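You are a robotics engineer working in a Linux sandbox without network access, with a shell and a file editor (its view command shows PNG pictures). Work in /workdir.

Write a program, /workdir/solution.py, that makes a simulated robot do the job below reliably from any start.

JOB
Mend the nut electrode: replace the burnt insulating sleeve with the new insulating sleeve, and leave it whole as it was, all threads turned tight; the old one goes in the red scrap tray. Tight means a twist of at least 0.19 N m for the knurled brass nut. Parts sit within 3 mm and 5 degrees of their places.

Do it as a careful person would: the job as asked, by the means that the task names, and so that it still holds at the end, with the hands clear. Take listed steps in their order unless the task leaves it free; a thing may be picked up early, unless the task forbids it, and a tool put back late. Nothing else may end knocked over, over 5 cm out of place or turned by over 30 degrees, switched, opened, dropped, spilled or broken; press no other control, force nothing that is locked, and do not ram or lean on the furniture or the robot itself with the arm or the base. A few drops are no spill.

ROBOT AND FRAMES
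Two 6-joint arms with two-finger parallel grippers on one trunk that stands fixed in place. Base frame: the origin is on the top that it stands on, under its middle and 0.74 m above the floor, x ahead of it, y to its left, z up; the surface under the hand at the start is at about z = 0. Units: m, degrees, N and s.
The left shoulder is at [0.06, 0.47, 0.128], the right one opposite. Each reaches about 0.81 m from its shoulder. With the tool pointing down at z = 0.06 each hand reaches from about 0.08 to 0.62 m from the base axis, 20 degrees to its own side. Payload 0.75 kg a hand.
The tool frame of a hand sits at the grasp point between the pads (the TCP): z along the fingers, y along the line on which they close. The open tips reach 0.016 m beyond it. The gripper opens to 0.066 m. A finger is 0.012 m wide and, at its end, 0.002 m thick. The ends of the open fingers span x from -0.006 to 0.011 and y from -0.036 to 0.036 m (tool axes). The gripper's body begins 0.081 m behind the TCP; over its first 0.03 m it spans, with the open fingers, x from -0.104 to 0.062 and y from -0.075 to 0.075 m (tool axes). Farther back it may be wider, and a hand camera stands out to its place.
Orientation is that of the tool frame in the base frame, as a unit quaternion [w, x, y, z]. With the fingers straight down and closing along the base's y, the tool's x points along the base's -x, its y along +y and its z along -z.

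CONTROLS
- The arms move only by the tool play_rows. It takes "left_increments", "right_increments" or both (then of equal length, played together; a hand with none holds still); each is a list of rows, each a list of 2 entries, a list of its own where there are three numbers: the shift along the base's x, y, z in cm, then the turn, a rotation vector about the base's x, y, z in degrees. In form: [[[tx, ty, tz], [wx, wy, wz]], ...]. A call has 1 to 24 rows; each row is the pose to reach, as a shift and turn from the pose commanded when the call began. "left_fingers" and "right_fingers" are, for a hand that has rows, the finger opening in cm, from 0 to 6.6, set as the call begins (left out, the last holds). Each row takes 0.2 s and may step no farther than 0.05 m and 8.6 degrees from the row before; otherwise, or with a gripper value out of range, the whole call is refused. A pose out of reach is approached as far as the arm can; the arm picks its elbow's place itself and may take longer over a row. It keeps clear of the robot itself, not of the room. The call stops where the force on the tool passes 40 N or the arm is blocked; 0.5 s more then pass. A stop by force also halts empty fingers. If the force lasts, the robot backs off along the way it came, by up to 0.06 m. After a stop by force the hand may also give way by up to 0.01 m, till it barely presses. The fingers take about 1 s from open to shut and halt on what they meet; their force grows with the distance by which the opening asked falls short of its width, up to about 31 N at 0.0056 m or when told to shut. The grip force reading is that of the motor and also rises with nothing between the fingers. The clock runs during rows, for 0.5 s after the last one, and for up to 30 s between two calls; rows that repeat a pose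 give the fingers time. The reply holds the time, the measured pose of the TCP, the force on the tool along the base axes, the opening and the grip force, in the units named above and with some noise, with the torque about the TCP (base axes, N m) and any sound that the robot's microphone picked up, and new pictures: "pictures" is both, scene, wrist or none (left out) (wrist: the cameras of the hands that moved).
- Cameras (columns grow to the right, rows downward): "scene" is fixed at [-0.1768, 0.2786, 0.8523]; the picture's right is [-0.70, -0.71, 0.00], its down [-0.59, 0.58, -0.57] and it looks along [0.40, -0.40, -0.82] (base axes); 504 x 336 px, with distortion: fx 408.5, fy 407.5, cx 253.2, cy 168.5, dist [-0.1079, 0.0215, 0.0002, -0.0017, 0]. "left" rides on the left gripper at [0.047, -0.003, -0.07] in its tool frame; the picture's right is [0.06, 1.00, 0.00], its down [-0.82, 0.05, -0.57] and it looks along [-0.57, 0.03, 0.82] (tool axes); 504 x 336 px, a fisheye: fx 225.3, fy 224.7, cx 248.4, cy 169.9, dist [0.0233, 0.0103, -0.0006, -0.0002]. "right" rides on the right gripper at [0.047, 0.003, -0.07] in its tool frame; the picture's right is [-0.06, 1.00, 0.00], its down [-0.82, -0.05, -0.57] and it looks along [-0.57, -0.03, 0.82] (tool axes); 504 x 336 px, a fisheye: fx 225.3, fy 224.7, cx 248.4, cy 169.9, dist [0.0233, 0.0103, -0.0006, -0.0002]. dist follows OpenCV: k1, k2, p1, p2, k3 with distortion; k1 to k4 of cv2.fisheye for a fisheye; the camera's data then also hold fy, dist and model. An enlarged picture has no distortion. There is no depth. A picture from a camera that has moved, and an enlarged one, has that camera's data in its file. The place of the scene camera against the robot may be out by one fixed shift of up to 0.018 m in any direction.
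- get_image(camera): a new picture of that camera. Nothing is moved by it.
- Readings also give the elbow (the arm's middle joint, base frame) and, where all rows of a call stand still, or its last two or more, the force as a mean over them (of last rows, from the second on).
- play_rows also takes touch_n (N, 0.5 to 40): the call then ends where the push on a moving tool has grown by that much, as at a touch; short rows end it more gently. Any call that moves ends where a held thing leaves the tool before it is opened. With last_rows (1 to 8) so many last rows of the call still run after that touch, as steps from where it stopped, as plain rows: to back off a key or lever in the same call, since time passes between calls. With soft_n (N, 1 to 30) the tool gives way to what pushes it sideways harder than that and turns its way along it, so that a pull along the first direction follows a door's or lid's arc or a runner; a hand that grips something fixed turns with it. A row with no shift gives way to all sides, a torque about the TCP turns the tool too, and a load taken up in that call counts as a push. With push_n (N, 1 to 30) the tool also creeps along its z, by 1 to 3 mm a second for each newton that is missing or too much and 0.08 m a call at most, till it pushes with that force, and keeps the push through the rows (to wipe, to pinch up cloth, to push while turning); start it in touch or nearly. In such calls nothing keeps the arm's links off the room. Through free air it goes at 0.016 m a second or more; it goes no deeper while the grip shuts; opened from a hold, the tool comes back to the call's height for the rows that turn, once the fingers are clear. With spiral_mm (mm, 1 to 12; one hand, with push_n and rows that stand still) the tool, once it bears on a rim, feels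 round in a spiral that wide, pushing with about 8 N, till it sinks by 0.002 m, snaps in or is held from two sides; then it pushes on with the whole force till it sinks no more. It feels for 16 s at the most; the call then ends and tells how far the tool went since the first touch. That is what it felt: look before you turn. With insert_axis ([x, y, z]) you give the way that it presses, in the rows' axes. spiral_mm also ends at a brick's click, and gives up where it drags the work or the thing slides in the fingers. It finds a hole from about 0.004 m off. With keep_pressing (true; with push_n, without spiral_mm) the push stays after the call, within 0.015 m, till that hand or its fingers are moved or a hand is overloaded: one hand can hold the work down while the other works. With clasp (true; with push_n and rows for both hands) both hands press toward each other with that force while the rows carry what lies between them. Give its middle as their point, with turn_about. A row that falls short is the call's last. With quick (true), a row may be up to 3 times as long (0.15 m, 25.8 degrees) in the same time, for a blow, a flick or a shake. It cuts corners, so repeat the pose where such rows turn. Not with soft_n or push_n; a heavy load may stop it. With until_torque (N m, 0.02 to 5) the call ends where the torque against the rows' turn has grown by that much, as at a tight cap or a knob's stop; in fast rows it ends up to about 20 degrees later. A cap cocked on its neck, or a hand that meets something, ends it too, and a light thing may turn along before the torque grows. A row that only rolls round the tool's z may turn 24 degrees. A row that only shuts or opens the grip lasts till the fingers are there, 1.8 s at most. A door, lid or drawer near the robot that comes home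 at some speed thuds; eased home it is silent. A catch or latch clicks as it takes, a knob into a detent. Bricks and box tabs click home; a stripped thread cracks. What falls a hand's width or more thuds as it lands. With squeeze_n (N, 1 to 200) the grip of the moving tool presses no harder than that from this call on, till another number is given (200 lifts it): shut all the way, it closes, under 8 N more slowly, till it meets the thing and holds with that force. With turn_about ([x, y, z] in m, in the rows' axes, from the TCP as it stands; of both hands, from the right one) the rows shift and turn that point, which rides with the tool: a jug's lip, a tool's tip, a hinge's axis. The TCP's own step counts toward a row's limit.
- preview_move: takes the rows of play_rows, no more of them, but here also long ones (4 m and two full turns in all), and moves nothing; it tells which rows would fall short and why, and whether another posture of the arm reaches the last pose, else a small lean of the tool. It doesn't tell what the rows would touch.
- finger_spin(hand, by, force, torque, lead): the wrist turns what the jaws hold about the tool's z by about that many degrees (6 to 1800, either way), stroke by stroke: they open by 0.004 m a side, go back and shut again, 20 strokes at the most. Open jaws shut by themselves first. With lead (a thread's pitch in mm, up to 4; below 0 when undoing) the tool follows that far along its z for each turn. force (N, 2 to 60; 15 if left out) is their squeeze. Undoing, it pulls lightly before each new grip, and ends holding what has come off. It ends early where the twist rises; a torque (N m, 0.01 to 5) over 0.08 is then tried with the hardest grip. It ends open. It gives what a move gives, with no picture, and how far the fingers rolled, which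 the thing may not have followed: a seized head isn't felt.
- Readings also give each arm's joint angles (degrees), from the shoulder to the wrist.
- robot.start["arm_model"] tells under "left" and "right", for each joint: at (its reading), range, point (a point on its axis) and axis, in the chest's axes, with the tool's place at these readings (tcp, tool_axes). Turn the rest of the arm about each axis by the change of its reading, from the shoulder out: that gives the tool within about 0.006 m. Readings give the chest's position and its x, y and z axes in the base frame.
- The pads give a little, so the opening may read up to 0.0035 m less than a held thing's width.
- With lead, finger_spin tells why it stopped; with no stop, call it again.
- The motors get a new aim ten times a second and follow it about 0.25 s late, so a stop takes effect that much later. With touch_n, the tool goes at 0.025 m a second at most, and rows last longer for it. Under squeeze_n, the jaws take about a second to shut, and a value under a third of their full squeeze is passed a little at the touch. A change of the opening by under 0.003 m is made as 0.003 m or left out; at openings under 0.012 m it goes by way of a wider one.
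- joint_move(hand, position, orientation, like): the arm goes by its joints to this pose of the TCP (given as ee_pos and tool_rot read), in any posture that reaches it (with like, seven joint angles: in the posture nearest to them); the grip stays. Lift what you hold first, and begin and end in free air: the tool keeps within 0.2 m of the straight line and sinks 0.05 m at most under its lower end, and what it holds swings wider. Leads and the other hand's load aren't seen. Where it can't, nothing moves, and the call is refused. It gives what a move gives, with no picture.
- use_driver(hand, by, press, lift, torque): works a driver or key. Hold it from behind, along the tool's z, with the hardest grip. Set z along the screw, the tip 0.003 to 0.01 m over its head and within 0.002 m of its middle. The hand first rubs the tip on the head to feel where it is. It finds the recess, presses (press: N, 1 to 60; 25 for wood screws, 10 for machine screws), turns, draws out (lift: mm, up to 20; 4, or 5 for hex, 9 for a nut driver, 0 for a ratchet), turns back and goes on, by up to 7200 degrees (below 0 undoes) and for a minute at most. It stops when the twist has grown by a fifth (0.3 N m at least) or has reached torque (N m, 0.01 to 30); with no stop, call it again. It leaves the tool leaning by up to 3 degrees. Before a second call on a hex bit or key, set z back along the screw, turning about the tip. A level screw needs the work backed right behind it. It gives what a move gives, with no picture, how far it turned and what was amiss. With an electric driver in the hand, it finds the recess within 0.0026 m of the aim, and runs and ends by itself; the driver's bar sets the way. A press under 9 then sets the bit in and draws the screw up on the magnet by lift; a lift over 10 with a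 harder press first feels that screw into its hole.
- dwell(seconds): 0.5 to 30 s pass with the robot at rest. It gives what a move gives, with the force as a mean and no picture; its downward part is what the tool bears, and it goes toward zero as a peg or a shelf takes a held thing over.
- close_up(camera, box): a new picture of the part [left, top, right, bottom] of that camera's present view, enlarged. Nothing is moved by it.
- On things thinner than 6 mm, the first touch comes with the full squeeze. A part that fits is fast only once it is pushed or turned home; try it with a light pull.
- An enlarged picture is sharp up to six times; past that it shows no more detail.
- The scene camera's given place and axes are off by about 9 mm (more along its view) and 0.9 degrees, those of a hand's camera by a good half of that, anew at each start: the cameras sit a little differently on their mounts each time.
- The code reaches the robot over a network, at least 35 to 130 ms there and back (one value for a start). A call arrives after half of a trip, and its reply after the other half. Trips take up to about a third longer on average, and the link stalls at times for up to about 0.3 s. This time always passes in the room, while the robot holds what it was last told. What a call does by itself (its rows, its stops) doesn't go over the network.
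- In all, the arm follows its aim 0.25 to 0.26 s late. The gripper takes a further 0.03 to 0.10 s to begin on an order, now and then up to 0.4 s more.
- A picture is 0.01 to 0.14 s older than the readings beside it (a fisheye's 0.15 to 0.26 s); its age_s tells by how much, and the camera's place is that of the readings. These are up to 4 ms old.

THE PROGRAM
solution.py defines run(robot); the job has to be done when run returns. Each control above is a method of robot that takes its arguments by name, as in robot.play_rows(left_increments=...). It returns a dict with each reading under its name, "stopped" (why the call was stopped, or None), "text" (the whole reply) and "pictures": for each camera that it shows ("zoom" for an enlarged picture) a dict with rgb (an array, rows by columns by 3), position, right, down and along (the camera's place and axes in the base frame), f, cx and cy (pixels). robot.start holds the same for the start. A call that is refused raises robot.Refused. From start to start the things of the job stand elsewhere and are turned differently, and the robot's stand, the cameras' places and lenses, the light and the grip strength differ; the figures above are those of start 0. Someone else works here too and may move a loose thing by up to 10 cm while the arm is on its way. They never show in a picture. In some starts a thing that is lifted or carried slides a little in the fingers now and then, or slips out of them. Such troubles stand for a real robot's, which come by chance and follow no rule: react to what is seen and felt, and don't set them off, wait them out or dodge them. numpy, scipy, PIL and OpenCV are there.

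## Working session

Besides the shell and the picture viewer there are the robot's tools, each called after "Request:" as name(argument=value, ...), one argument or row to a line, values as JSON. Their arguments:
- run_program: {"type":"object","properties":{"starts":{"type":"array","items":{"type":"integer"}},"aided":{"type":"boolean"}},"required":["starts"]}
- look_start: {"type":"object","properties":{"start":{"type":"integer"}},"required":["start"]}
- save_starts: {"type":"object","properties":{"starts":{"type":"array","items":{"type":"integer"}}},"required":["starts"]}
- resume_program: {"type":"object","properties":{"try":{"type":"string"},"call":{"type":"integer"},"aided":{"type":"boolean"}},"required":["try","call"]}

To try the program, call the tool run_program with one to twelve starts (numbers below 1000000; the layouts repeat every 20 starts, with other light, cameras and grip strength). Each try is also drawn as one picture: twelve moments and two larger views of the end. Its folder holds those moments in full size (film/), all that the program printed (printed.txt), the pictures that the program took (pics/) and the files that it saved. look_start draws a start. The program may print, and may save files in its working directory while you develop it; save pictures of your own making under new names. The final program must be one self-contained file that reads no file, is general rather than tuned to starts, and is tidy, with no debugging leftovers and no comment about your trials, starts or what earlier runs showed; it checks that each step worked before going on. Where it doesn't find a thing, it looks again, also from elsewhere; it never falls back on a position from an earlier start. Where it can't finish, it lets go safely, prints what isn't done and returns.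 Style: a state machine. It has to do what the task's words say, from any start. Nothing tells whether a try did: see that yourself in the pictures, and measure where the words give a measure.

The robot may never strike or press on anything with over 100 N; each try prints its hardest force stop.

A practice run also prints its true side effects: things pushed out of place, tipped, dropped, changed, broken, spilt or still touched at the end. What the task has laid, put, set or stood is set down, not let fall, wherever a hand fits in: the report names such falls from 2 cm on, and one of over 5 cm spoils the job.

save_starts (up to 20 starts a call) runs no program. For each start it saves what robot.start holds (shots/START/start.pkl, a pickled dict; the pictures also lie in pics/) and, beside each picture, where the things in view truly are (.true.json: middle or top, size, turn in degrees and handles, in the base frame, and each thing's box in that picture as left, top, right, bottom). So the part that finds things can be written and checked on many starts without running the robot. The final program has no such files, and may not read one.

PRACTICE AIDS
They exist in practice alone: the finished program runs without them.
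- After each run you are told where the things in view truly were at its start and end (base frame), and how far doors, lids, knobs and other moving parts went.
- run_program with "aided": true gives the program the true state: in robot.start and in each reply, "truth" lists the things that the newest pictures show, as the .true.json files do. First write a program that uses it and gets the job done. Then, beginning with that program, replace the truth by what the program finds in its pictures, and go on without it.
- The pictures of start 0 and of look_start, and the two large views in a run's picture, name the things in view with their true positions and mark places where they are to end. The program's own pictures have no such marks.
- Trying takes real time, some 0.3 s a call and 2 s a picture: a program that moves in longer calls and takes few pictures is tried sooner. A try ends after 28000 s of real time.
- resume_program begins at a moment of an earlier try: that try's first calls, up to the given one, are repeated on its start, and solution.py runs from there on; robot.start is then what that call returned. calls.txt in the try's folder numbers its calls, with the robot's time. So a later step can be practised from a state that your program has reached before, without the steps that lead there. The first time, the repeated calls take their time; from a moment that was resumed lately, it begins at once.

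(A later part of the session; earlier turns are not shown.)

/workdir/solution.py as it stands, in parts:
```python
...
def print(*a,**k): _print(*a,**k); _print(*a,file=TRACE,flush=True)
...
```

```bash
cd /workdir && cat > final.sh <<'E'
#!/bin/sh
cd /workdir; cat src/*.py | python3 -c "
import sys,re
s=sys.stdin.read()
s=re.sub(r'\n+(# -{20,})',r'\n\n\n\1',s)
sys.stdout.write(s.rstrip('\n')+'\n')" > solution.py; python3 -m py_compile solution.py; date
E
chmod +x final.sh && ./final.sh && wc solution.py && awk 'length>110' solution.py; grep -n "truth\|open(\|pickle\|import " solution.py; python3 - <<'E'
import ast,re,collections
s=open('/workdir/solution.py').read()
t=ast.parse(s)
names=set()
for n in ast.walk(t):
    if isinstance(n,(ast.FunctionDef,ast.ClassDef)): names.add(n.name)
    elif isinstance(n,ast.Name) and isinstance(n.ctx,ast.Store): names.add(n.id)
    elif isinstance(n,ast.Attribute) and isinstance(n.ctx,ast.Store): names.add(n.attr)
    elif isinstance(n,ast.arg): names.add(n.arg)
c=collections.Counter(re.findall(r'\w+',s))
print([n for n in names if c[n]<2])
print(re.findall(r'\n{4,}',s))
E
```

```text
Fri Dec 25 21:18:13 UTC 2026
 1918 10729 89500 solution.py
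8:from collections import Counter
10:import cv2
11:import numpy as np
12:from scipy.spatial import ConvexHull
13:from scipy.spatial.transform import Rotation
[]
[]
```

Request:
run_program(
  starts=[220,221,222,223,224,225,226,227,228,229,230,231],
)

```text
start 220: the program ran to its end; ended at 772 s after 689 calls; force stops 0; side effects: none; picture: runs/036_start220/film.png
truly, at the start (base frame, m): new insulating sleeve middle [0.189, 0.099, 0.019], turned -161.0 degrees; black guide pin middle [0.25, 0.02, 0.096], turned -90.0 degrees; copper head middle [0.25, 0.02, 0.087], turned -90.0 degrees; white spatter ring middle [0.25, 0.02, 0.087], turned -90.0 degrees; knurled brass nut middle [0.25, 0.02, 0.07], turned -90.0 degrees; scrap top [0.162, -0.273, 0.004], turned -72.0 degrees; pin holder middle [0.27, 0.16, 0.011], turned -90.0 degrees; leaflet middle [0.476, 0.051, 0.133], turned -93.0 degrees; red scrap tray middle [0.162, -0.273, 0.015], turned -72.0 degrees
truly, at the end (base frame, m): black guide pin middle [0.25, 0.02, 0.096], turned -91.0 degrees; copper head middle [0.25, 0.02, 0.087], turned -92.0 degrees; white spatter ring middle [0.25, 0.021, 0.087], turned -86.0 degrees; knurled brass nut middle [0.25, 0.02, 0.07], turned -92.0 degrees; burnt insulating sleeve middle [0.172, -0.242, 0.023], turned -100.0 degrees; scrap top [0.162, -0.273, 0.004], turned -72.0 degrees; pin holder middle [0.27, 0.16, 0.011], turned -90.0 degrees; leaflet middle [0.476, 0.051, 0.133], turned -93.0 degrees; red scrap tray middle [0.162, -0.273, 0.015], turned -72.0 degrees
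The electrode is mended.

start 221: the program ran to its end; ended at 836 s after 686 calls; force stops 0; side effects: none; picture: runs/036_start221/film.png
truly, at the start (base frame, m): new insulating sleeve middle [0.206, 0.153, 0.019], turned 129.0 degrees; black guide pin middle [0.3, -0.03, 0.096], turned -90.0 degrees; copper head middle [0.3, -0.03, 0.087], turned -90.0 degrees; white spatter ring middle [0.3, -0.03, 0.087], turned -90.0 degrees; knurled brass nut middle [0.3, -0.03, 0.07], turned -90.0 degrees; scrap top [0.208, -0.194, 0.004], turned -93.0 degrees; pin holder middle [0.32, 0.11, 0.011], turned -90.0 degrees; red scrap tray middle [0.208, -0.194, 0.015], turned -93.0 degrees; leaflet middle [0.515, 0.068, 0.133], turned -81.0 degrees
truly, at the end (base frame, m): black guide pin middle [0.3, -0.03, 0.096], turned -92.0 degrees; copper head middle [0.3, -0.03, 0.087], turned -94.0 degrees; white spatter ring middle [0.299, -0.03, 0.087], turned -91.0 degrees; knurled brass nut middle [0.3, -0.03, 0.07], turned -86.0 degrees; burnt insulating sleeve middle [0.208, -0.204, 0.023], turned -88.0 degrees; scrap top [0.208, -0.194, 0.004], turned -93.0 degrees; leaflet middle [0.515, 0.068, 0.133], turned -81.0 degrees; red scrap tray middle [0.208, -0.194, 0.015], turned -93.0 degrees; pin holder middle [0.32, 0.11, 0.011], turned -90.0 degrees
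The electrode is mended.

start 222: the program ran to its end; ended at 793 s after 687 calls; force stops 0; side effects: none; picture: runs/036_start222/film.png
truly, at the start (base frame, m): new insulating sleeve middle [0.059, 0.12, 0.019], turned 69.0 degrees; black guide pin middle [0.25, 0.02, 0.096], turned -90.0 degrees; copper head middle [0.25, 0.02, 0.087], turned -90.0 degrees; white spatter ring middle [0.25, 0.02, 0.087], turned -90.0 degrees; knurled brass nut middle [0.25, 0.02, 0.07], turned -90.0 degrees; scrap top [0.106, -0.243, 0.004], turned -81.0 degrees; leaflet middle [0.461, 0.01, 0.133], turned -88.0 degrees; pin holder middle [0.27, 0.16, 0.011], turned -90.0 degrees; red scrap tray middle [0.106, -0.243, 0.015], turned -81.0 degrees
truly, at the end (base frame, m): black guide pin middle [0.25, 0.02, 0.096], turned -88.0 degrees; copper head middle [0.25, 0.02, 0.087], turned -83.0 degrees; white spatter ring middle [0.249, 0.02, 0.087], turned -90.0 degrees; knurled brass nut middle [0.25, 0.02, 0.07], turned -96.0 degrees; burnt insulating sleeve middle [0.109, -0.216, 0.023], turned -81.0 degrees; scrap top [0.106, -0.243, 0.004], turned -81.0 degrees; pin holder middle [0.271, 0.159, 0.011], turned -90.0 degrees; leaflet middle [0.461, 0.01, 0.133], turned -88.0 degrees
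The electrode is mended.

start 223: the program ran to its end; ended at 805 s after 670 calls; force stops 0; side effects: none; picture: runs/036_start223/film.png
truly, at the start (base frame, m): new insulating sleeve middle [0.301, 0.213, 0.019], turned 154.0 degrees; black guide pin middle [0.25, 0.02, 0.096], turned -90.0 degrees; copper head middle [0.25, 0.02, 0.087], turned -90.0 degrees; white spatter ring middle [0.25, 0.02, 0.087], turned -90.0 degrees; knurled brass nut middle [0.25, 0.02, 0.07], turned -90.0 degrees; scrap top [0.242, -0.202, 0.004], turned -54.0 degrees; leaflet middle [0.452, 0.003, 0.133], turned -90.0 degrees; pin holder middle [0.27, 0.16, 0.011], turned -90.0 degrees; red scrap tray middle [0.242, -0.202, 0.015], turned -54.0 degrees
truly, at the end (base frame, m): black guide pin middle [0.25, 0.02, 0.096], turned -90.0 degrees; copper head middle [0.25, 0.02, 0.087], turned -89.0 degrees; white spatter ring middle [0.25, 0.021, 0.087], turned -86.0 degrees; knurled brass nut middle [0.25, 0.02, 0.07], turned -94.0 degrees; burnt insulating sleeve middle [0.24, -0.203, 0.023], turned -105.0 degrees; scrap top [0.242, -0.202, 0.004], turned -54.0 degrees; red scrap tray middle [0.242, -0.202, 0.015], turned -54.0 degrees; pin holder middle [0.27, 0.159, 0.011], turned -90.0 degrees; leaflet middle [0.452, 0.003, 0.133], turned -90.0 degrees
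The electrode is mended.

start 224: the program ran to its end; ended at 857 s after 686 calls; force stops 0; side effects: none; picture: runs/036_start224/film.png
truly, at the start (base frame, m): new insulating sleeve middle [0.203, 0.157, 0.019], turned 107.0 degrees; black guide pin middle [0.25, -0.03, 0.096], turned -90.0 degrees; copper head middle [0.25, -0.03, 0.087], turned -90.0 degrees; white spatter ring middle [0.25, -0.03, 0.087], turned -90.0 degrees; knurled brass nut middle [0.25, -0.03, 0.07], turned -90.0 degrees; scrap top [0.217, -0.231, 0.004], turned -107.0 degrees; leaflet middle [0.447, -0.116, 0.133], turned -83.0 degrees; pin holder middle [0.27, 0.11, 0.011], turned -90.0 degrees; red scrap tray middle [0.217, -0.231, 0.015], turned -107.0 degrees
truly, at the end (base frame, m): black guide pin middle [0.25, -0.031, 0.096], turned -85.0 degrees; copper head middle [0.25, -0.03, 0.087], turned -91.0 degrees; white spatter ring middle [0.251, -0.031, 0.087], turned -91.0 degrees; knurled brass nut middle [0.25, -0.03, 0.07], turned 10.0 degrees; burnt insulating sleeve middle [0.222, -0.219, 0.023], turned -99.0 degrees; scrap top [0.217, -0.231, 0.004], turned -107.0 degrees; leaflet middle [0.447, -0.116, 0.133], turned -83.0 degrees; red scrap tray middle [0.217, -0.231, 0.015], turned -107.0 degrees; pin holder middle [0.27, 0.109, 0.011], turned -90.0 degrees
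pick_up: the brass nut isn't where it should be
The electrode is mended.

start 225: the program ran to its end; ended at 775 s after 651 calls; force stops 0; side effects: none; picture: runs/036_start225/film.png
truly, at the start (base frame, m): new insulating sleeve middle [0.092, 0.22, 0.019], turned 130.0 degrees; black guide pin middle [0.25, 0.02, 0.096], turned -90.0 degrees; copper head middle [0.25, 0.02, 0.087], turned -90.0 degrees; white spatter ring middle [0.25, 0.02, 0.087], turned -90.0 degrees; knurled brass nut middle [0.25, 0.02, 0.07], turned -90.0 degrees; scrap top [0.218, -0.134, 0.004], turned -98.0 degrees; leaflet middle [0.42, -0.007, 0.133], turned -94.0 degrees; red scrap tray middle [0.218, -0.134, 0.015], turned -98.0 degrees; pin holder middle [0.27, 0.16, 0.011], turned -90.0 degrees
truly, at the end (base frame, m): black guide pin middle [0.25, 0.02, 0.096], turned -91.0 degrees; copper head middle [0.25, 0.02, 0.087], turned -85.0 degrees; white spatter ring middle [0.25, 0.02, 0.087], turned -82.0 degrees; knurled brass nut middle [0.25, 0.02, 0.07], turned -99.0 degrees; burnt insulating sleeve middle [0.215, -0.132, 0.023], turned -95.0 degrees; scrap top [0.219, -0.134, 0.004], turned -98.0 degrees; pin holder middle [0.27, 0.159, 0.011], turned -90.0 degrees; red scrap tray middle [0.219, -0.134, 0.015], turned -98.0 degrees; leaflet middle [0.42, -0.007, 0.133], turned -94.0 degrees
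The electrode is mended.

start 226: the program ran to its end; ended at 801 s after 676 calls; force stops 0; side effects: none; picture: runs/036_start226/film.png
truly, at the start (base frame, m): new insulating sleeve middle [0.153, 0.082, 0.019], turned -97.0 degrees; black guide pin middle [0.25, 0.02, 0.096], turned -90.0 degrees; copper head middle [0.25, 0.02, 0.087], turned -90.0 degrees; white spatter ring middle [0.25, 0.02, 0.087], turned -90.0 degrees; knurled brass nut middle [0.25, 0.02, 0.07], turned -90.0 degrees; scrap top [0.228, -0.249, 0.004], turned -82.0 degrees; leaflet middle [0.428, 0.112, 0.133], turned -90.0 degrees; pin holder middle [0.27, 0.16, 0.011], turned -90.0 degrees; red scrap tray middle [0.228, -0.249, 0.015], turned -82.0 degrees
truly, at the end (base frame, m): black guide pin middle [0.25, 0.02, 0.096], turned -90.0 degrees; copper head middle [0.25, 0.02, 0.087], turned -87.0 degrees; white spatter ring middle [0.25, 0.021, 0.087], turned 107.0 degrees; knurled brass nut middle [0.25, 0.02, 0.07], turned -108.0 degrees; burnt insulating sleeve middle [0.239, -0.227, 0.023], turned -106.0 degrees; scrap top [0.228, -0.249, 0.004], turned -82.0 degrees; leaflet middle [0.428, 0.112, 0.133], turned -90.0 degrees; red scrap tray middle [0.228, -0.249, 0.015], turned -82.0 degrees; pin holder middle [0.269, 0.16, 0.011], turned -90.0 degrees
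The electrode is mended.

start 227: the program ran to its end; ended at 805 s after 689 calls; force stops 0; side effects: none; picture: runs/036_start227/film.png
truly, at the start (base frame, m): new insulating sleeve middle [0.105, 0.043, 0.019], turned -129.0 degrees; black guide pin middle [0.2, 0.02, 0.096], turned -90.0 degrees; copper head middle [0.2, 0.02, 0.087], turned -90.0 degrees; white spatter ring middle [0.2, 0.02, 0.087], turned -90.0 degrees; knurled brass nut middle [0.2, 0.02, 0.07], turned -90.0 degrees; scrap top [0.147, -0.287, 0.004], turned -115.0 degrees; leaflet middle [0.439, 0.082, 0.133], turned -87.0 degrees; pin holder middle [0.22, 0.16, 0.011], turned -90.0 degrees; red scrap tray middle [0.147, -0.287, 0.015], turned -115.0 degrees
truly, at the end (base frame, m): black guide pin middle [0.201, 0.02, 0.096], turned -86.0 degrees; copper head middle [0.2, 0.02, 0.087], turned -91.0 degrees; white spatter ring middle [0.2, 0.02, 0.087], turned -43.0 degrees; knurled brass nut middle [0.2, 0.02, 0.07], turned 170.0 degrees; burnt insulating sleeve middle [0.154, -0.259, 0.023], turned -100.0 degrees; scrap top [0.148, -0.286, 0.004], turned -115.0 degrees; leaflet middle [0.439, 0.082, 0.133], turned -87.0 degrees; red scrap tray middle [0.148, -0.286, 0.015], turned -115.0 degrees; pin holder middle [0.22, 0.16, 0.011], turned -90.0 degrees
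The electrode is mended.

start 228: the program ran to its end; ended at 849 s after 721 calls; force stops 0; side effects: none; picture: runs/036_start228/film.png
truly, at the start (base frame, m): new insulating sleeve middle [0.221, 0.185, 0.019], turned 81.0 degrees; black guide pin middle [0.25, 0.02, 0.096], turned -90.0 degrees; copper head middle [0.25, 0.02, 0.087], turned -90.0 degrees; white spatter ring middle [0.25, 0.02, 0.087], turned -90.0 degrees; knurled brass nut middle [0.25, 0.02, 0.07], turned -90.0 degrees; scrap top [0.166, -0.162, 0.004], turned -113.0 degrees; pin holder middle [0.27, 0.16, 0.011], turned -90.0 degrees; leaflet middle [0.486, -0.056, 0.133], turned -94.0 degrees; red scrap tray middle [0.166, -0.162, 0.015], turned -113.0 degrees
truly, at the end (base frame, m): black guide pin middle [0.249, 0.02, 0.096], turned -74.0 degrees; copper head middle [0.25, 0.019, 0.087], turned -85.0 degrees; white spatter ring middle [0.25, 0.019, 0.087], turned -90.0 degrees; knurled brass nut middle [0.25, 0.02, 0.07], turned -92.0 degrees; burnt insulating sleeve middle [0.162, -0.151, 0.023], turned -92.0 degrees; scrap top [0.166, -0.162, 0.004], turned -113.0 degrees; pin holder middle [0.27, 0.16, 0.011], turned -90.0 degrees; leaflet middle [0.486, -0.056, 0.133], turned -94.0 degrees
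fit: the left hand was stopped: stopped in row 6 (left hand): the held thing left the tool; the commanded pose is now the measured one
The electrode is mended.

start 229: the program ran to its end; ended at 836 s after 669 calls; force stops 0; side effects: none; picture: runs/036_start229/film.png
truly, at the start (base frame, m): new insulating sleeve middle [0.198, -0.083, 0.019], turned 25.0 degrees; black guide pin middle [0.25, 0.02, 0.096], turned -90.0 degrees; copper head middle [0.25, 0.02, 0.087], turned -90.0 degrees; white spatter ring middle [0.25, 0.02, 0.087], turned -90.0 degrees; knurled brass nut middle [0.25, 0.02, 0.07], turned -90.0 degrees; scrap top [0.216, -0.296, 0.004], turned -78.0 degrees; leaflet middle [0.469, -0.046, 0.133], turned -85.0 degrees; pin holder middle [0.27, 0.16, 0.011], turned -90.0 degrees; red scrap tray middle [0.216, -0.296, 0.015], turned -78.0 degrees
truly, at the end (base frame, m): black guide pin middle [0.249, 0.02, 0.096], turned -103.0 degrees; copper head middle [0.249, 0.02, 0.087], turned -99.0 degrees; white spatter ring middle [0.249, 0.02, 0.087], turned -83.0 degrees; knurled brass nut middle [0.25, 0.02, 0.07], turned 58.0 degrees; burnt insulating sleeve middle [0.236, -0.279, 0.023], turned -113.0 degrees; scrap top [0.216, -0.296, 0.004], turned -78.0 degrees; red scrap tray middle [0.216, -0.296, 0.015], turned -78.0 degrees; pin holder middle [0.271, 0.158, 0.011], turned -90.0 degrees; leaflet middle [0.469, -0.046, 0.133], turned -85.0 degrees
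park: the left hand was stopped: stopped in row 5 (left hand): the held thing left the tool; the commanded pose is now the measured one
The electrode is mended.

start 230: the program ran to its end; ended at 815 s after 669 calls; force stops 0; side effects: none; picture: runs/036_start230/film.png
truly, at the start (base frame, m): new insulating sleeve middle [0.145, 0.088, 0.019], turned 96.0 degrees; black guide pin middle [0.3, 0.02, 0.096], turned -90.0 degrees; copper head middle [0.3, 0.02, 0.087], turned -90.0 degrees; white spatter ring middle [0.3, 0.02, 0.087], turned -90.0 degrees; knurled brass nut middle [0.3, 0.02, 0.07], turned -90.0 degrees; scrap top [0.216, -0.177, 0.004], turned -52.0 degrees; leaflet middle [0.491, 0.119, 0.133], turned -99.0 degrees; pin holder middle [0.32, 0.16, 0.011], turned -90.0 degrees; red scrap tray middle [0.216, -0.177, 0.015], turned -52.0 degrees
truly, at the end (base frame, m): black guide pin middle [0.3, 0.02, 0.096], turned -88.0 degrees; copper head middle [0.3, 0.02, 0.087], turned 2.0 degrees; white spatter ring middle [0.3, 0.021, 0.087], turned -89.0 degrees; knurled brass nut middle [0.3, 0.02, 0.07], turned -74.0 degrees; burnt insulating sleeve middle [0.212, -0.176, 0.023], turned -93.0 degrees; scrap top [0.216, -0.177, 0.004], turned -52.0 degrees; leaflet middle [0.491, 0.119, 0.133], turned -99.0 degrees; pin holder middle [0.322, 0.16, 0.011], turned -90.0 degrees; red scrap tray middle [0.216, -0.177, 0.015], turned -52.0 degrees
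The electrode is mended.

start 231: the program ran to its end; ended at 805 s after 691 calls; force stops 0; side effects: none; picture: runs/036_start231/film.png
truly, at the start (base frame, m): new insulating sleeve middle [0.158, 0.043, 0.019], turned 157.0 degrees; black guide pin middle [0.3, 0.02, 0.096], turned -90.0 degrees; copper head middle [0.3, 0.02, 0.087], turned -90.0 degrees; white spatter ring middle [0.3, 0.02, 0.087], turned -90.0 degrees; knurled brass nut middle [0.3, 0.02, 0.07], turned -90.0 degrees; scrap top [0.135, -0.162, 0.004], turned -122.0 degrees; pin holder middle [0.32, 0.16, 0.011], turned -90.0 degrees; leaflet middle [0.497, -0.103, 0.133], turned -97.0 degrees; red scrap tray middle [0.135, -0.162, 0.015], turned -122.0 degrees
truly, at the end (base frame, m): black guide pin middle [0.3, 0.02, 0.096], turned -92.0 degrees; copper head middle [0.3, 0.02, 0.087], turned -123.0 degrees; white spatter ring middle [0.3, 0.02, 0.087], turned -89.0 degrees; knurled brass nut middle [0.3, 0.02, 0.07], turned -75.0 degrees; burnt insulating sleeve middle [0.133, -0.159, 0.023], turned -80.0 degrees; scrap top [0.135, -0.162, 0.004], turned -122.0 degrees; leaflet middle [0.497, -0.103, 0.133], turned -97.0 degrees; pin holder middle [0.32, 0.16, 0.011], turned -90.0 degrees
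pick_up: the copper head isn't where it should be
The electrode is mended.
```

View /workdir/runs/036_start228/film.png

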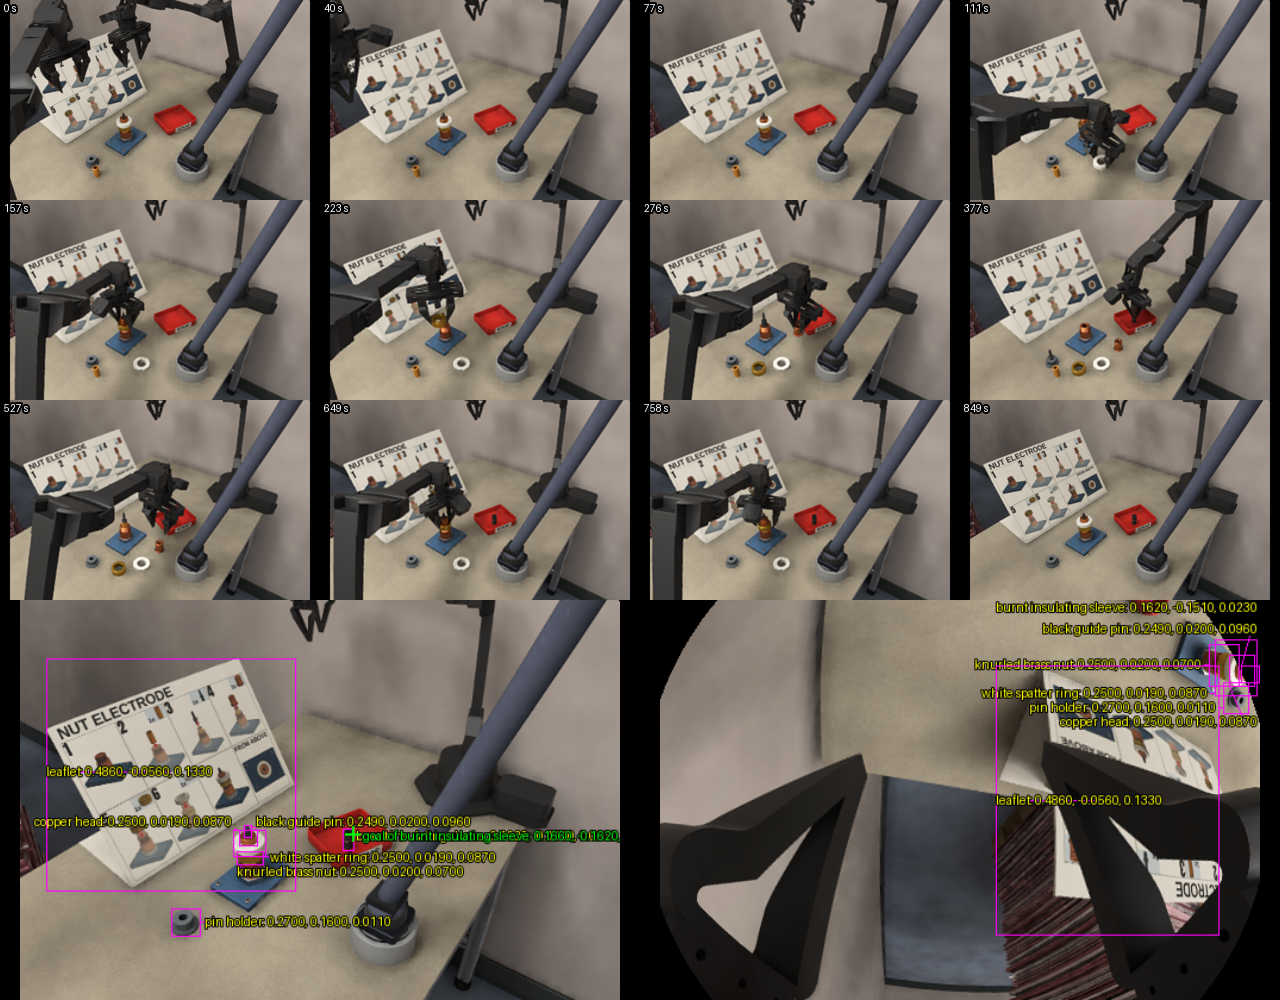

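View /workdir/runs/036_start229/film.png

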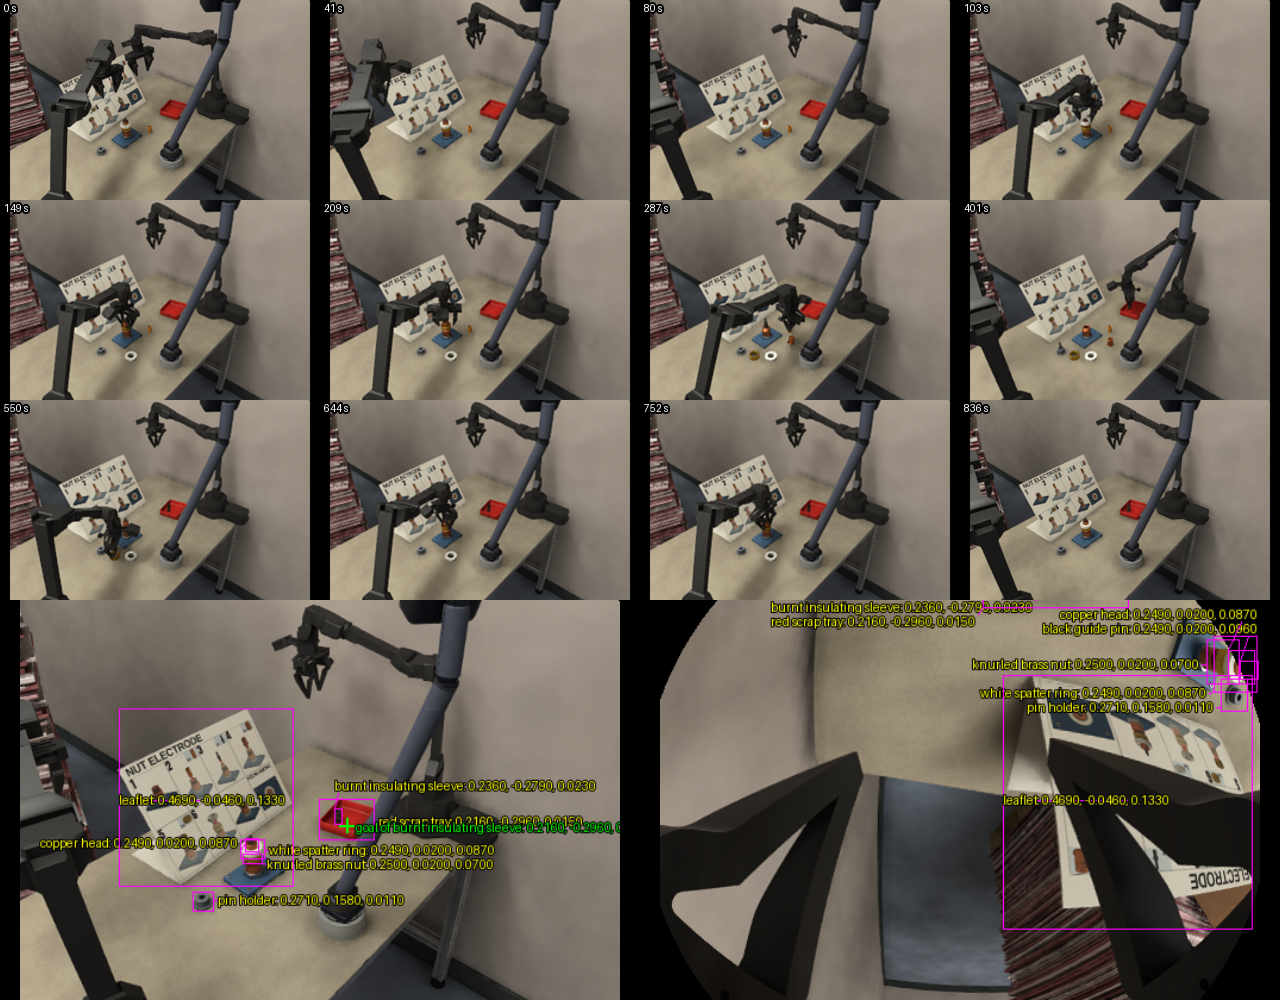

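```bash
cd /workdir && ls runs/036_start227 runs/036_start227/film; tail -n 3 runs/036_start227/calls.txt | cut -c1-400; for r in runs/034_*; do echo $r; awk '/== fit brass nut/{f=1} f&&/see brass nut/{print "   ",$0; exit}' $r/trace.txt | sed 's/.* T /   at fit T /'; awk '/== tighten/{f=1} f&&/roll/{a=b;b=c;c=$0} END{print a;print b;print c}' $r/trace.txt | tail -n 2; done
```

```text
runs/036_start227:
calls.txt
film
film.png
pics
printed.txt
solution.py

runs/036_start227/film:
00_0s.png
01_38s.png
02_63s.png
03_96s.png
04_139s.png
05_201s.png
06_251s.png
07_350s.png
08_485s.png
09_630s.png
10_702s.png
11_805s.png
687 795.2 s close_up
688 800.3 s play_rows
689 804.9 s play_rows
runs/034_start193
   at fit T [0.15, 0.022] z0.145 tilt 0 yaw -129.0
 624    roll -3 twist 0.38 T [0.15, 0.02] z0.06 tilt 0 yaw -128.0
 625    roll -3 twist 0.56 T [0.15, 0.02] z0.06 tilt 0 yaw -128.0
runs/034_start194
   at fit T [0.3, -0.029] z0.145 tilt 1 yaw -96.0
 620    roll -3 twist 0.35 T [0.3, -0.03] z0.06 tilt 0 yaw -89.0
 621    roll -3 twist 0.42 T [0.3, -0.03] z0.06 tilt 0 yaw -91.0
runs/034_start195
   at fit T [0.252, 0.021] z0.146 tilt 0 yaw -101.0
 626    roll -3 twist 0.37 T [0.25, 0.02] z0.06 tilt 0 yaw -95.0
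 627    roll -3 twist 0.43 T [0.25, 0.02] z0.06 tilt 0 yaw -98.0
runs/034_start196
   at fit T [0.25, -0.031] z0.146 tilt 0 yaw -93.0
 612    roll -3 twist 0.44 T [0.25, -0.03] z0.06 tilt 0 yaw -89.0
 613    roll -3 twist 0.38 T [0.25, -0.03] z0.06 tilt 0 yaw -92.0
runs/034_start197
   at fit T [0.299, 0.022] z0.144 tilt 1 yaw -103.0
 601    roll -3 twist 0.40 T [0.3, 0.02] z0.06 tilt 0 yaw -100.0
 602    roll -3 twist 0.46 T [0.3, 0.02] z0.06 tilt 0 yaw -104.0
runs/034_start198
   at fit T [0.304, -0.031] z0.146 tilt 0 yaw -94.0
 623    roll -3 twist 0.39 T [0.3, -0.03] z0.06 tilt 0 yaw -96.0
 624    roll -3 twist 0.45 T [0.3, -0.03] z0.06 tilt 0 yaw -98.0
runs/034_start199
   at fit T [0.248, -0.031] z0.146 tilt 0 yaw 119.0
 625    roll -3 twist 0.40 T [0.25, -0.03] z0.06 tilt 0 yaw 118.0
 626    roll -3 twist 0.48 T [0.25, -0.03] z0.06 tilt 0 yaw 117.0
runs/034_start200
   at fit T [0.249, 0.02] z0.144 tilt 0 yaw -123.0
 626    roll -3 twist 0.36 T [0.25, 0.02] z0.06 tilt 0 yaw -117.0
 627    roll -3 twist 0.44 T [0.25, 0.02] z0.06 tilt 0 yaw -120.0
runs/034_start201
   at fit T [0.298, -0.029] z0.147 tilt 1 yaw -90.0
 633    roll -3 twist 0.42 T [0.3, -0.03] z0.06 tilt 0 yaw -80.0
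 634    roll -3 twist 0.41 T [0.3, -0.03] z0.06 tilt 0 yaw -83.0
runs/034_start205
   at fit T [0.25, 0.02] z0.146 tilt 0 yaw -91.0
 611    roll -3 twist 0.45 T [0.25, 0.02] z0.06 tilt 0 yaw -86.0
 612    roll -3 twist 0.45 T [0.25, 0.02] z0.06 tilt 0 yaw -90.0
runs/034_start207
   at fit T [0.201, 0.021] z0.145 tilt 0 yaw -94.0
 620    roll -3 twist 0.43 T [0.2, 0.02] z0.06 tilt 0 yaw -93.0
 621    roll -3 twist 0.43 T [0.2, 0.02] z0.06 tilt 0 yaw -95.0
runs/034_start212
   at fit T [0.25, 0.02] z0.146 tilt 0 yaw -115.0
 627    roll -3 twist 0.37 T [0.25, 0.02] z0.06 tilt 0 yaw -105.0
 628    roll -3 twist 0.44 T [0.25, 0.02] z0.06 tilt 0 yaw -108.0
```

Request:
run_program(
  starts=[232,233,234,235,236,237,238,239,253,254,261,272],
)

```text
start 232: the program ran to its end; ended at 812 s after 673 calls; force stops 0; side effects: none; picture: runs/037_start232/film.png
truly, at the start (base frame, m): new insulating sleeve middle [0.327, 0.04, 0.019], turned 58.0 degrees; black guide pin middle [0.25, 0.02, 0.096], turned -90.0 degrees; copper head middle [0.25, 0.02, 0.087], turned -90.0 degrees; white spatter ring middle [0.25, 0.02, 0.087], turned -90.0 degrees; knurled brass nut middle [0.25, 0.02, 0.07], turned -90.0 degrees; scrap top [0.272, -0.207, 0.004], turned -96.0 degrees; pin holder middle [0.27, 0.16, 0.011], turned -90.0 degrees; leaflet middle [0.479, 0.115, 0.133], turned -86.0 degrees; red scrap tray middle [0.272, -0.207, 0.015], turned -96.0 degrees
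truly, at the end (base frame, m): black guide pin middle [0.25, 0.02, 0.096], turned -82.0 degrees; copper head middle [0.249, 0.02, 0.087], turned -91.0 degrees; white spatter ring middle [0.249, 0.019, 0.087], turned -91.0 degrees; knurled brass nut middle [0.25, 0.02, 0.07], turned -90.0 degrees; burnt insulating sleeve middle [0.273, -0.207, 0.023], turned -111.0 degrees; scrap top [0.272, -0.207, 0.004], turned -96.0 degrees; leaflet middle [0.479, 0.115, 0.133], turned -86.0 degrees; red scrap tray middle [0.272, -0.207, 0.015], turned -96.0 degrees; pin holder middle [0.271, 0.162, 0.011], turned -89.0 degrees
The electrode is mended.

start 233: the program ran to its end; ended at 783 s after 670 calls; force stops 0; side effects: none; picture: runs/037_start233/film.png
truly, at the start (base frame, m): new insulating sleeve middle [0.035, 0.114, 0.019], turned -56.0 degrees; black guide pin middle [0.15, 0.02, 0.096], turned -90.0 degrees; copper head middle [0.15, 0.02, 0.087], turned -90.0 degrees; white spatter ring middle [0.15, 0.02, 0.087], turned -90.0 degrees; knurled brass nut middle [0.15, 0.02, 0.07], turned -90.0 degrees; scrap top [0.107, -0.156, 0.004], turned -115.0 degrees; leaflet middle [0.341, 0.07, 0.133], turned -86.0 degrees; pin holder middle [0.17, 0.16, 0.011], turned -90.0 degrees; red scrap tray middle [0.107, -0.156, 0.015], turned -115.0 degrees
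truly, at the end (base frame, m): copper head middle [0.15, 0.021, 0.087], turned -92.0 degrees; white spatter ring middle [0.15, 0.021, 0.087], turned -93.0 degrees; knurled brass nut middle [0.15, 0.02, 0.07], turned -124.0 degrees; burnt insulating sleeve middle [0.109, -0.153, 0.023], turned -87.0 degrees; scrap top [0.107, -0.156, 0.004], turned -115.0 degrees; leaflet middle [0.341, 0.07, 0.133], turned -86.0 degrees; pin holder middle [0.171, 0.16, 0.011], turned -90.0 degrees
The electrode is mended.

start 234: the program ran to its end; ended at 807 s after 682 calls; force stops 0; side effects: none; picture: runs/037_start234/film.png
truly, at the start (base frame, m): new insulating sleeve middle [0.082, 0.006, 0.019], turned -145.0 degrees; black guide pin middle [0.3, -0.03, 0.096], turned -90.0 degrees; copper head middle [0.3, -0.03, 0.087], turned -90.0 degrees; white spatter ring middle [0.3, -0.03, 0.087], turned -90.0 degrees; knurled brass nut middle [0.3, -0.03, 0.07], turned -90.0 degrees; scrap top [0.202, -0.185, 0.004], turned -93.0 degrees; pin holder middle [0.32, 0.11, 0.011], turned -90.0 degrees; red scrap tray middle [0.202, -0.185, 0.015], turned -93.0 degrees; leaflet middle [0.512, -0.008, 0.133], turned -93.0 degrees
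truly, at the end (base frame, m): black guide pin middle [0.3, -0.03, 0.096], turned -86.0 degrees; copper head middle [0.3, -0.03, 0.087], turned -112.0 degrees; white spatter ring middle [0.299, -0.031, 0.087], turned -89.0 degrees; knurled brass nut middle [0.3, -0.03, 0.07], turned -88.0 degrees; burnt insulating sleeve middle [0.198, -0.187, 0.023], turned -88.0 degrees; scrap top [0.202, -0.184, 0.004], turned -93.0 degrees; red scrap tray middle [0.202, -0.184, 0.015], turned -93.0 degrees; pin holder middle [0.321, 0.109, 0.011], turned -90.0 degrees; leaflet middle [0.512, -0.008, 0.133], turned -93.0 degrees
pick_up: something has been moved
The electrode is mended.

start 235: the program ran to its end; ended at 791 s after 655 calls; force stops 0; side effects: none; picture: runs/037_start235/film.png
truly, at the start (base frame, m): new insulating sleeve middle [0.15, -0.052, 0.019], turned -7.0 degrees; black guide pin middle [0.25, 0.02, 0.096], turned -90.0 degrees; copper head middle [0.25, 0.02, 0.087], turned -90.0 degrees; white spatter ring middle [0.25, 0.02, 0.087], turned -90.0 degrees; knurled brass nut middle [0.25, 0.02, 0.07], turned -90.0 degrees; scrap top [0.177, -0.234, 0.004], turned -104.0 degrees; leaflet middle [0.412, -0.026, 0.133], turned -88.0 degrees; pin holder middle [0.27, 0.16, 0.011], turned -90.0 degrees; red scrap tray middle [0.177, -0.234, 0.015], turned -104.0 degrees
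truly, at the end (base frame, m): black guide pin middle [0.25, 0.02, 0.096], turned -86.0 degrees; copper head middle [0.249, 0.02, 0.087], turned -104.0 degrees; white spatter ring middle [0.249, 0.02, 0.087], turned -87.0 degrees; knurled brass nut middle [0.25, 0.02, 0.07], turned 52.0 degrees; burnt insulating sleeve middle [0.184, -0.201, 0.023], turned -95.0 degrees; scrap top [0.177, -0.234, 0.004], turned -104.0 degrees; pin holder middle [0.27, 0.159, 0.011], turned -90.0 degrees; red scrap tray middle [0.177, -0.234, 0.015], turned -104.0 degrees; leaflet middle [0.412, -0.026, 0.133], turned -88.0 degrees
The electrode is mended.

start 236: the program ran to its end; ended at 808 s after 685 calls; force stops 0; side effects: none; picture: runs/037_start236/film.png
truly, at the start (base frame, m): new insulating sleeve middle [0.198, 0.091, 0.019], turned 109.0 degrees; black guide pin middle [0.25, -0.03, 0.096], turned -90.0 degrees; copper head middle [0.25, -0.03, 0.087], turned -90.0 degrees; white spatter ring middle [0.25, -0.03, 0.087], turned -90.0 degrees; knurled brass nut middle [0.25, -0.03, 0.07], turned -90.0 degrees; scrap top [0.274, -0.344, 0.004], turned -75.0 degrees; leaflet middle [0.421, 0.015, 0.133], turned -86.0 degrees; pin holder middle [0.27, 0.11, 0.011], turned -90.0 degrees; red scrap tray middle [0.274, -0.344, 0.015], turned -75.0 degrees
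truly, at the end (base frame, m): new insulating sleeve middle [0.25, -0.03, 0.069], turned 112.0 degrees; black guide pin middle [0.25, -0.03, 0.096], turned -92.0 degrees; copper head middle [0.25, -0.031, 0.087], turned -87.0 degrees; white spatter ring middle [0.25, -0.031, 0.087], turned -94.0 degrees; knurled brass nut middle [0.25, -0.03, 0.07], turned -94.0 degrees; burnt insulating sleeve middle [0.311, -0.33, 0.023], turned -129.0 degrees; scrap top [0.274, -0.344, 0.004], turned -74.0 degrees; red scrap tray middle [0.274, -0.344, 0.015], turned -74.0 degrees; pin holder middle [0.269, 0.11, 0.011], turned -90.0 degrees; leaflet middle [0.421, 0.015, 0.133], turned -86.0 degrees
The electrode is mended.

start 237: the program ran to its end; ended at 817 s after 692 calls; force stops 0; side effects: none; picture: runs/037_start237/film.png
truly, at the start (base frame, m): new insulating sleeve middle [0.129, -0.052, 0.019], turned -131.0 degrees; black guide pin middle [0.3, 0.02, 0.096], turned -90.0 degrees; copper head middle [0.3, 0.02, 0.087], turned -90.0 degrees; white spatter ring middle [0.3, 0.02, 0.087], turned -90.0 degrees; knurled brass nut middle [0.3, 0.02, 0.07], turned -90.0 degrees; scrap top [0.39, -0.249, 0.004], turned -88.0 degrees; leaflet middle [0.484, 0.127, 0.133], turned -98.0 degrees; pin holder middle [0.32, 0.16, 0.011], turned -90.0 degrees; red scrap tray middle [0.39, -0.249, 0.015], turned -88.0 degrees
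truly, at the end (base frame, m): black guide pin middle [0.3, 0.02, 0.096], turned -84.0 degrees; copper head middle [0.3, 0.02, 0.087], turned -56.0 degrees; white spatter ring middle [0.299, 0.02, 0.087], turned -92.0 degrees; knurled brass nut middle [0.3, 0.02, 0.07], turned -92.0 degrees; burnt insulating sleeve middle [0.393, -0.25, 0.023], turned -121.0 degrees; scrap top [0.39, -0.249, 0.004], turned -88.0 degrees; red scrap tray middle [0.39, -0.249, 0.015], turned -88.0 degrees; leaflet middle [0.484, 0.127, 0.133], turned -98.0 degrees; pin holder middle [0.32, 0.159, 0.011], turned -92.0 degrees
The electrode is mended.

start 238: the program ran to its end; ended at 790 s after 682 calls; force stops 0; side effects: none; picture: runs/037_start238/film.png
truly, at the start (base frame, m): new insulating sleeve middle [0.195, 0.114, 0.019], turned -115.0 degrees; black guide pin middle [0.3, -0.03, 0.096], turned -90.0 degrees; copper head middle [0.3, -0.03, 0.087], turned -90.0 degrees; white spatter ring middle [0.3, -0.03, 0.087], turned -90.0 degrees; knurled brass nut middle [0.3, -0.03, 0.07], turned -90.0 degrees; scrap top [0.17, -0.26, 0.004], turned -95.0 degrees; pin holder middle [0.32, 0.11, 0.011], turned -90.0 degrees; leaflet middle [0.524, -0.07, 0.133], turned -98.0 degrees; red scrap tray middle [0.17, -0.26, 0.015], turned -95.0 degrees
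truly, at the end (base frame, m): new insulating sleeve middle [0.3, -0.03, 0.069], turned -113.0 degrees; black guide pin middle [0.3, -0.029, 0.096], turned -91.0 degrees; copper head middle [0.3, -0.03, 0.087], turned -93.0 degrees; white spatter ring middle [0.301, -0.031, 0.087], turned -90.0 degrees; knurled brass nut middle [0.3, -0.03, 0.07], turned -96.0 degrees; burnt insulating sleeve middle [0.181, -0.231, 0.023], turned -87.0 degrees; scrap top [0.17, -0.259, 0.004], turned -95.0 degrees; leaflet middle [0.524, -0.07, 0.133], turned -98.0 degrees; red scrap tray middle [0.17, -0.259, 0.015], turned -95.0 degrees; pin holder middle [0.32, 0.109, 0.011], turned -90.0 degrees
The electrode is mended.

start 239: the program ran to its end; ended at 799 s after 679 calls; force stops 0; side effects: none; picture: runs/037_start239/film.png
truly, at the start (base frame, m): new insulating sleeve middle [0.249, 0.05, 0.019], turned 38.0 degrees; black guide pin middle [0.25, -0.03, 0.096], turned -90.0 degrees; copper head middle [0.25, -0.03, 0.087], turned -90.0 degrees; white spatter ring middle [0.25, -0.03, 0.087], turned -90.0 degrees; knurled brass nut middle [0.25, -0.03, 0.07], turned -90.0 degrees; scrap top [0.141, -0.277, 0.004], turned -98.0 degrees; leaflet middle [0.473, 0.026, 0.133], turned -94.0 degrees; pin holder middle [0.27, 0.11, 0.011], turned -90.0 degrees; red scrap tray middle [0.141, -0.277, 0.015], turned -98.0 degrees
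truly, at the end (base frame, m): black guide pin middle [0.25, -0.03, 0.096], turned -86.0 degrees; copper head middle [0.25, -0.03, 0.087], turned -90.0 degrees; white spatter ring middle [0.251, -0.031, 0.087], turned -90.0 degrees; knurled brass nut middle [0.25, -0.03, 0.07], turned -95.0 degrees; burnt insulating sleeve middle [0.146, -0.258, 0.023], turned -92.0 degrees; scrap top [0.141, -0.276, 0.004], turned -98.0 degrees; red scrap tray middle [0.141, -0.276, 0.015], turned -98.0 degrees; leaflet middle [0.473, 0.026, 0.133], turned -94.0 degrees; pin holder middle [0.27, 0.11, 0.011], turned -90.0 degrees
The electrode is mended.

start 253: the program ran to its end; ended at 798 s after 666 calls; force stops 0; side effects: none; picture: runs/037_start253/film.png
truly, at the start (base frame, m): new insulating sleeve middle [0.035, 0.114, 0.019], turned -56.0 degrees; black guide pin middle [0.15, 0.02, 0.096], turned -90.0 degrees; copper head middle [0.15, 0.02, 0.087], turned -90.0 degrees; white spatter ring middle [0.15, 0.02, 0.087], turned -90.0 degrees; knurled brass nut middle [0.15, 0.02, 0.07], turned -90.0 degrees; scrap top [0.107, -0.156, 0.004], turned -115.0 degrees; leaflet middle [0.341, 0.07, 0.133], turned -86.0 degrees; pin holder middle [0.17, 0.16, 0.011], turned -90.0 degrees; red scrap tray middle [0.107, -0.156, 0.015], turned -115.0 degrees
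truly, at the end (base frame, m): black guide pin middle [0.15, 0.02, 0.096], turned -92.0 degrees; copper head middle [0.151, 0.02, 0.087], turned -93.0 degrees; white spatter ring middle [0.15, 0.02, 0.087], turned 57.0 degrees; knurled brass nut middle [0.15, 0.02, 0.07], turned -87.0 degrees; burnt insulating sleeve middle [0.11, -0.154, 0.023], turned -91.0 degrees; scrap top [0.107, -0.156, 0.004], turned -115.0 degrees; leaflet middle [0.341, 0.07, 0.133], turned -86.0 degrees; pin holder middle [0.17, 0.16, 0.011], turned -90.0 degrees
The electrode is mended.

start 254: the program ran to its end; ended at 843 s after 658 calls; force stops 0; side effects: none; picture: runs/037_start254/film.png
truly, at the start (base frame, m): new insulating sleeve middle [0.082, 0.006, 0.019], turned -145.0 degrees; black guide pin middle [0.3, -0.03, 0.096], turned -90.0 degrees; copper head middle [0.3, -0.03, 0.087], turned -90.0 degrees; white spatter ring middle [0.3, -0.03, 0.087], turned -90.0 degrees; knurled brass nut middle [0.3, -0.03, 0.07], turned -90.0 degrees; scrap top [0.202, -0.185, 0.004], turned -93.0 degrees; pin holder middle [0.32, 0.11, 0.011], turned -90.0 degrees; red scrap tray middle [0.202, -0.185, 0.015], turned -93.0 degrees; leaflet middle [0.512, -0.008, 0.133], turned -93.0 degrees
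truly, at the end (base frame, m): new insulating sleeve middle [0.3, -0.03, 0.069], turned -80.0 degrees; black guide pin middle [0.3, -0.031, 0.096], turned -96.0 degrees; copper head middle [0.3, -0.03, 0.087], turned -93.0 degrees; white spatter ring middle [0.3, -0.03, 0.087], turned -87.0 degrees; knurled brass nut middle [0.3, -0.03, 0.07], turned -96.0 degrees; burnt insulating sleeve middle [0.194, -0.19, 0.023], turned -71.0 degrees; scrap top [0.202, -0.184, 0.004], turned -93.0 degrees; red scrap tray middle [0.202, -0.184, 0.015], turned -93.0 degrees; pin holder middle [0.32, 0.109, 0.011], turned -90.0 degrees; leaflet middle [0.512, -0.008, 0.133], turned -93.0 degrees
The electrode is mended.

start 261: the program ran to its end; ended at 833 s after 674 calls; force stops 0; side effects: none; picture: runs/037_start261/film.png
truly, at the start (base frame, m): new insulating sleeve middle [0.206, 0.153, 0.019], turned 129.0 degrees; black guide pin middle [0.3, -0.03, 0.096], turned -90.0 degrees; copper head middle [0.3, -0.03, 0.087], turned -90.0 degrees; white spatter ring middle [0.3, -0.03, 0.087], turned -90.0 degrees; knurled brass nut middle [0.3, -0.03, 0.07], turned -90.0 degrees; scrap top [0.208, -0.194, 0.004], turned -93.0 degrees; leaflet middle [0.515, 0.068, 0.133], turned -81.0 degrees; pin holder middle [0.32, 0.11, 0.011], turned -90.0 degrees; red scrap tray middle [0.208, -0.194, 0.015], turned -93.0 degrees
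truly, at the end (base frame, m): new insulating sleeve middle [0.3, -0.03, 0.069], turned 128.0 degrees; black guide pin middle [0.3, -0.03, 0.096], turned -86.0 degrees; copper head middle [0.3, -0.03, 0.087], turned -90.0 degrees; white spatter ring middle [0.299, -0.03, 0.087], turned -89.0 degrees; knurled brass nut middle [0.3, -0.03, 0.07], turned -86.0 degrees; burnt insulating sleeve middle [0.215, -0.205, 0.023], turned -95.0 degrees; scrap top [0.208, -0.194, 0.004], turned -93.0 degrees; leaflet middle [0.515, 0.068, 0.133], turned -81.0 degrees; red scrap tray middle [0.208, -0.194, 0.015], turned -93.0 degrees; pin holder middle [0.32, 0.109, 0.011], turned -90.0 degrees
The electrode is mended.

start 272: the program ran to its end; ended at 767 s after 671 calls; force stops 0; side effects: none; picture: runs/037_start272/film.png
truly, at the start (base frame, m): new insulating sleeve middle [0.327, 0.04, 0.019], turned 58.0 degrees; black guide pin middle [0.25, 0.02, 0.096], turned -90.0 degrees; copper head middle [0.25, 0.02, 0.087], turned -90.0 degrees; white spatter ring middle [0.25, 0.02, 0.087], turned -90.0 degrees; knurled brass nut middle [0.25, 0.02, 0.07], turned -90.0 degrees; scrap top [0.272, -0.207, 0.004], turned -96.0 degrees; leaflet middle [0.479, 0.115, 0.133], turned -86.0 degrees; pin holder middle [0.27, 0.16, 0.011], turned -90.0 degrees; red scrap tray middle [0.272, -0.207, 0.015], turned -96.0 degrees
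truly, at the end (base frame, m): black guide pin middle [0.25, 0.021, 0.096], turned -89.0 degrees; copper head middle [0.25, 0.02, 0.087], turned -90.0 degrees; white spatter ring middle [0.25, 0.019, 0.087], turned -117.0 degrees; knurled brass nut middle [0.25, 0.02, 0.07], turned -76.0 degrees; burnt insulating sleeve middle [0.271, -0.208, 0.023], turned -109.0 degrees; scrap top [0.272, -0.207, 0.004], turned -96.0 degrees; leaflet middle [0.479, 0.115, 0.133], turned -86.0 degrees; red scrap tray middle [0.272, -0.207, 0.015], turned -96.0 degrees; pin holder middle [0.271, 0.161, 0.011], turned -90.0 degrees
The electrode is mended.
```

```bash
cd /workdir && ls runs/037_start233/pics | tail -12; tail -n 14 runs/037_start233/calls.txt | tr '\n' ';'; python3 - <<'E'
import glob,cv2,numpy as np,re
tiles=[]
for r in sorted(glob.glob('runs/03[67]_*')):
    calls=[l.split() for l in open(r+'/calls.txt') if l[0].isdigit()]
    pics=sorted(p for p in glob.glob(r+'/pics/*.png'))
    zs=[p for p in pics if 'zoom' in p]
    # the last zoom that shows much blue or white ring, and the very last zoom
    def white(p):
        a=cv2.imread(p).astype(int); return ((a.min(2)>150)&(abs(a[...,0]-a[...,2])<45)).mean(), ((a[...,2]>1.6*a[...,1])&(a[...,2]>1.6*a[...,0])&(a[...,1]<70)).mean()
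    last=zs[-1]
    ring=next(p for p in zs[::-1] if white(p)[1]<0.2 and p!=last)
    t=np.hstack([cv2.resize(cv2.imread(ring),(200,170)),cv2.resize(cv2.imread(last),(130,170))])
    cv2.putText(t,r[-3:],(3,16),0,0.55,(0,255,255),2); tiles.append(t)
cv2.imwrite('/tmp/ends.png',np.vstack([np.hstack(tiles[i:i+4]) for i in range(0,24,4)]))
E
```

```text
678_zoom.json
678_zoom.png
691_zoom.json
691_zoom.png
692_zoom.json
692_zoom.png
713_zoom.json
713_zoom.png
719_right.json
719_right.png
720_zoom.json
720_zoom.png
657 759.2 s play_rows;658 760.1 s play_rows;659 761.3 s play_rows;660 762.5 s play_rows;661 762.5 s close_up;662 765.6 s play_rows;663 769.8 s play_rows;664 773.1 s play_rows;665 774.1 s play_rows;666 775.1 s play_rows;667 775.1 s get_image;668 775.4 s close_up;669 779.7 s play_rows;670 783.0 s play_rows;
```

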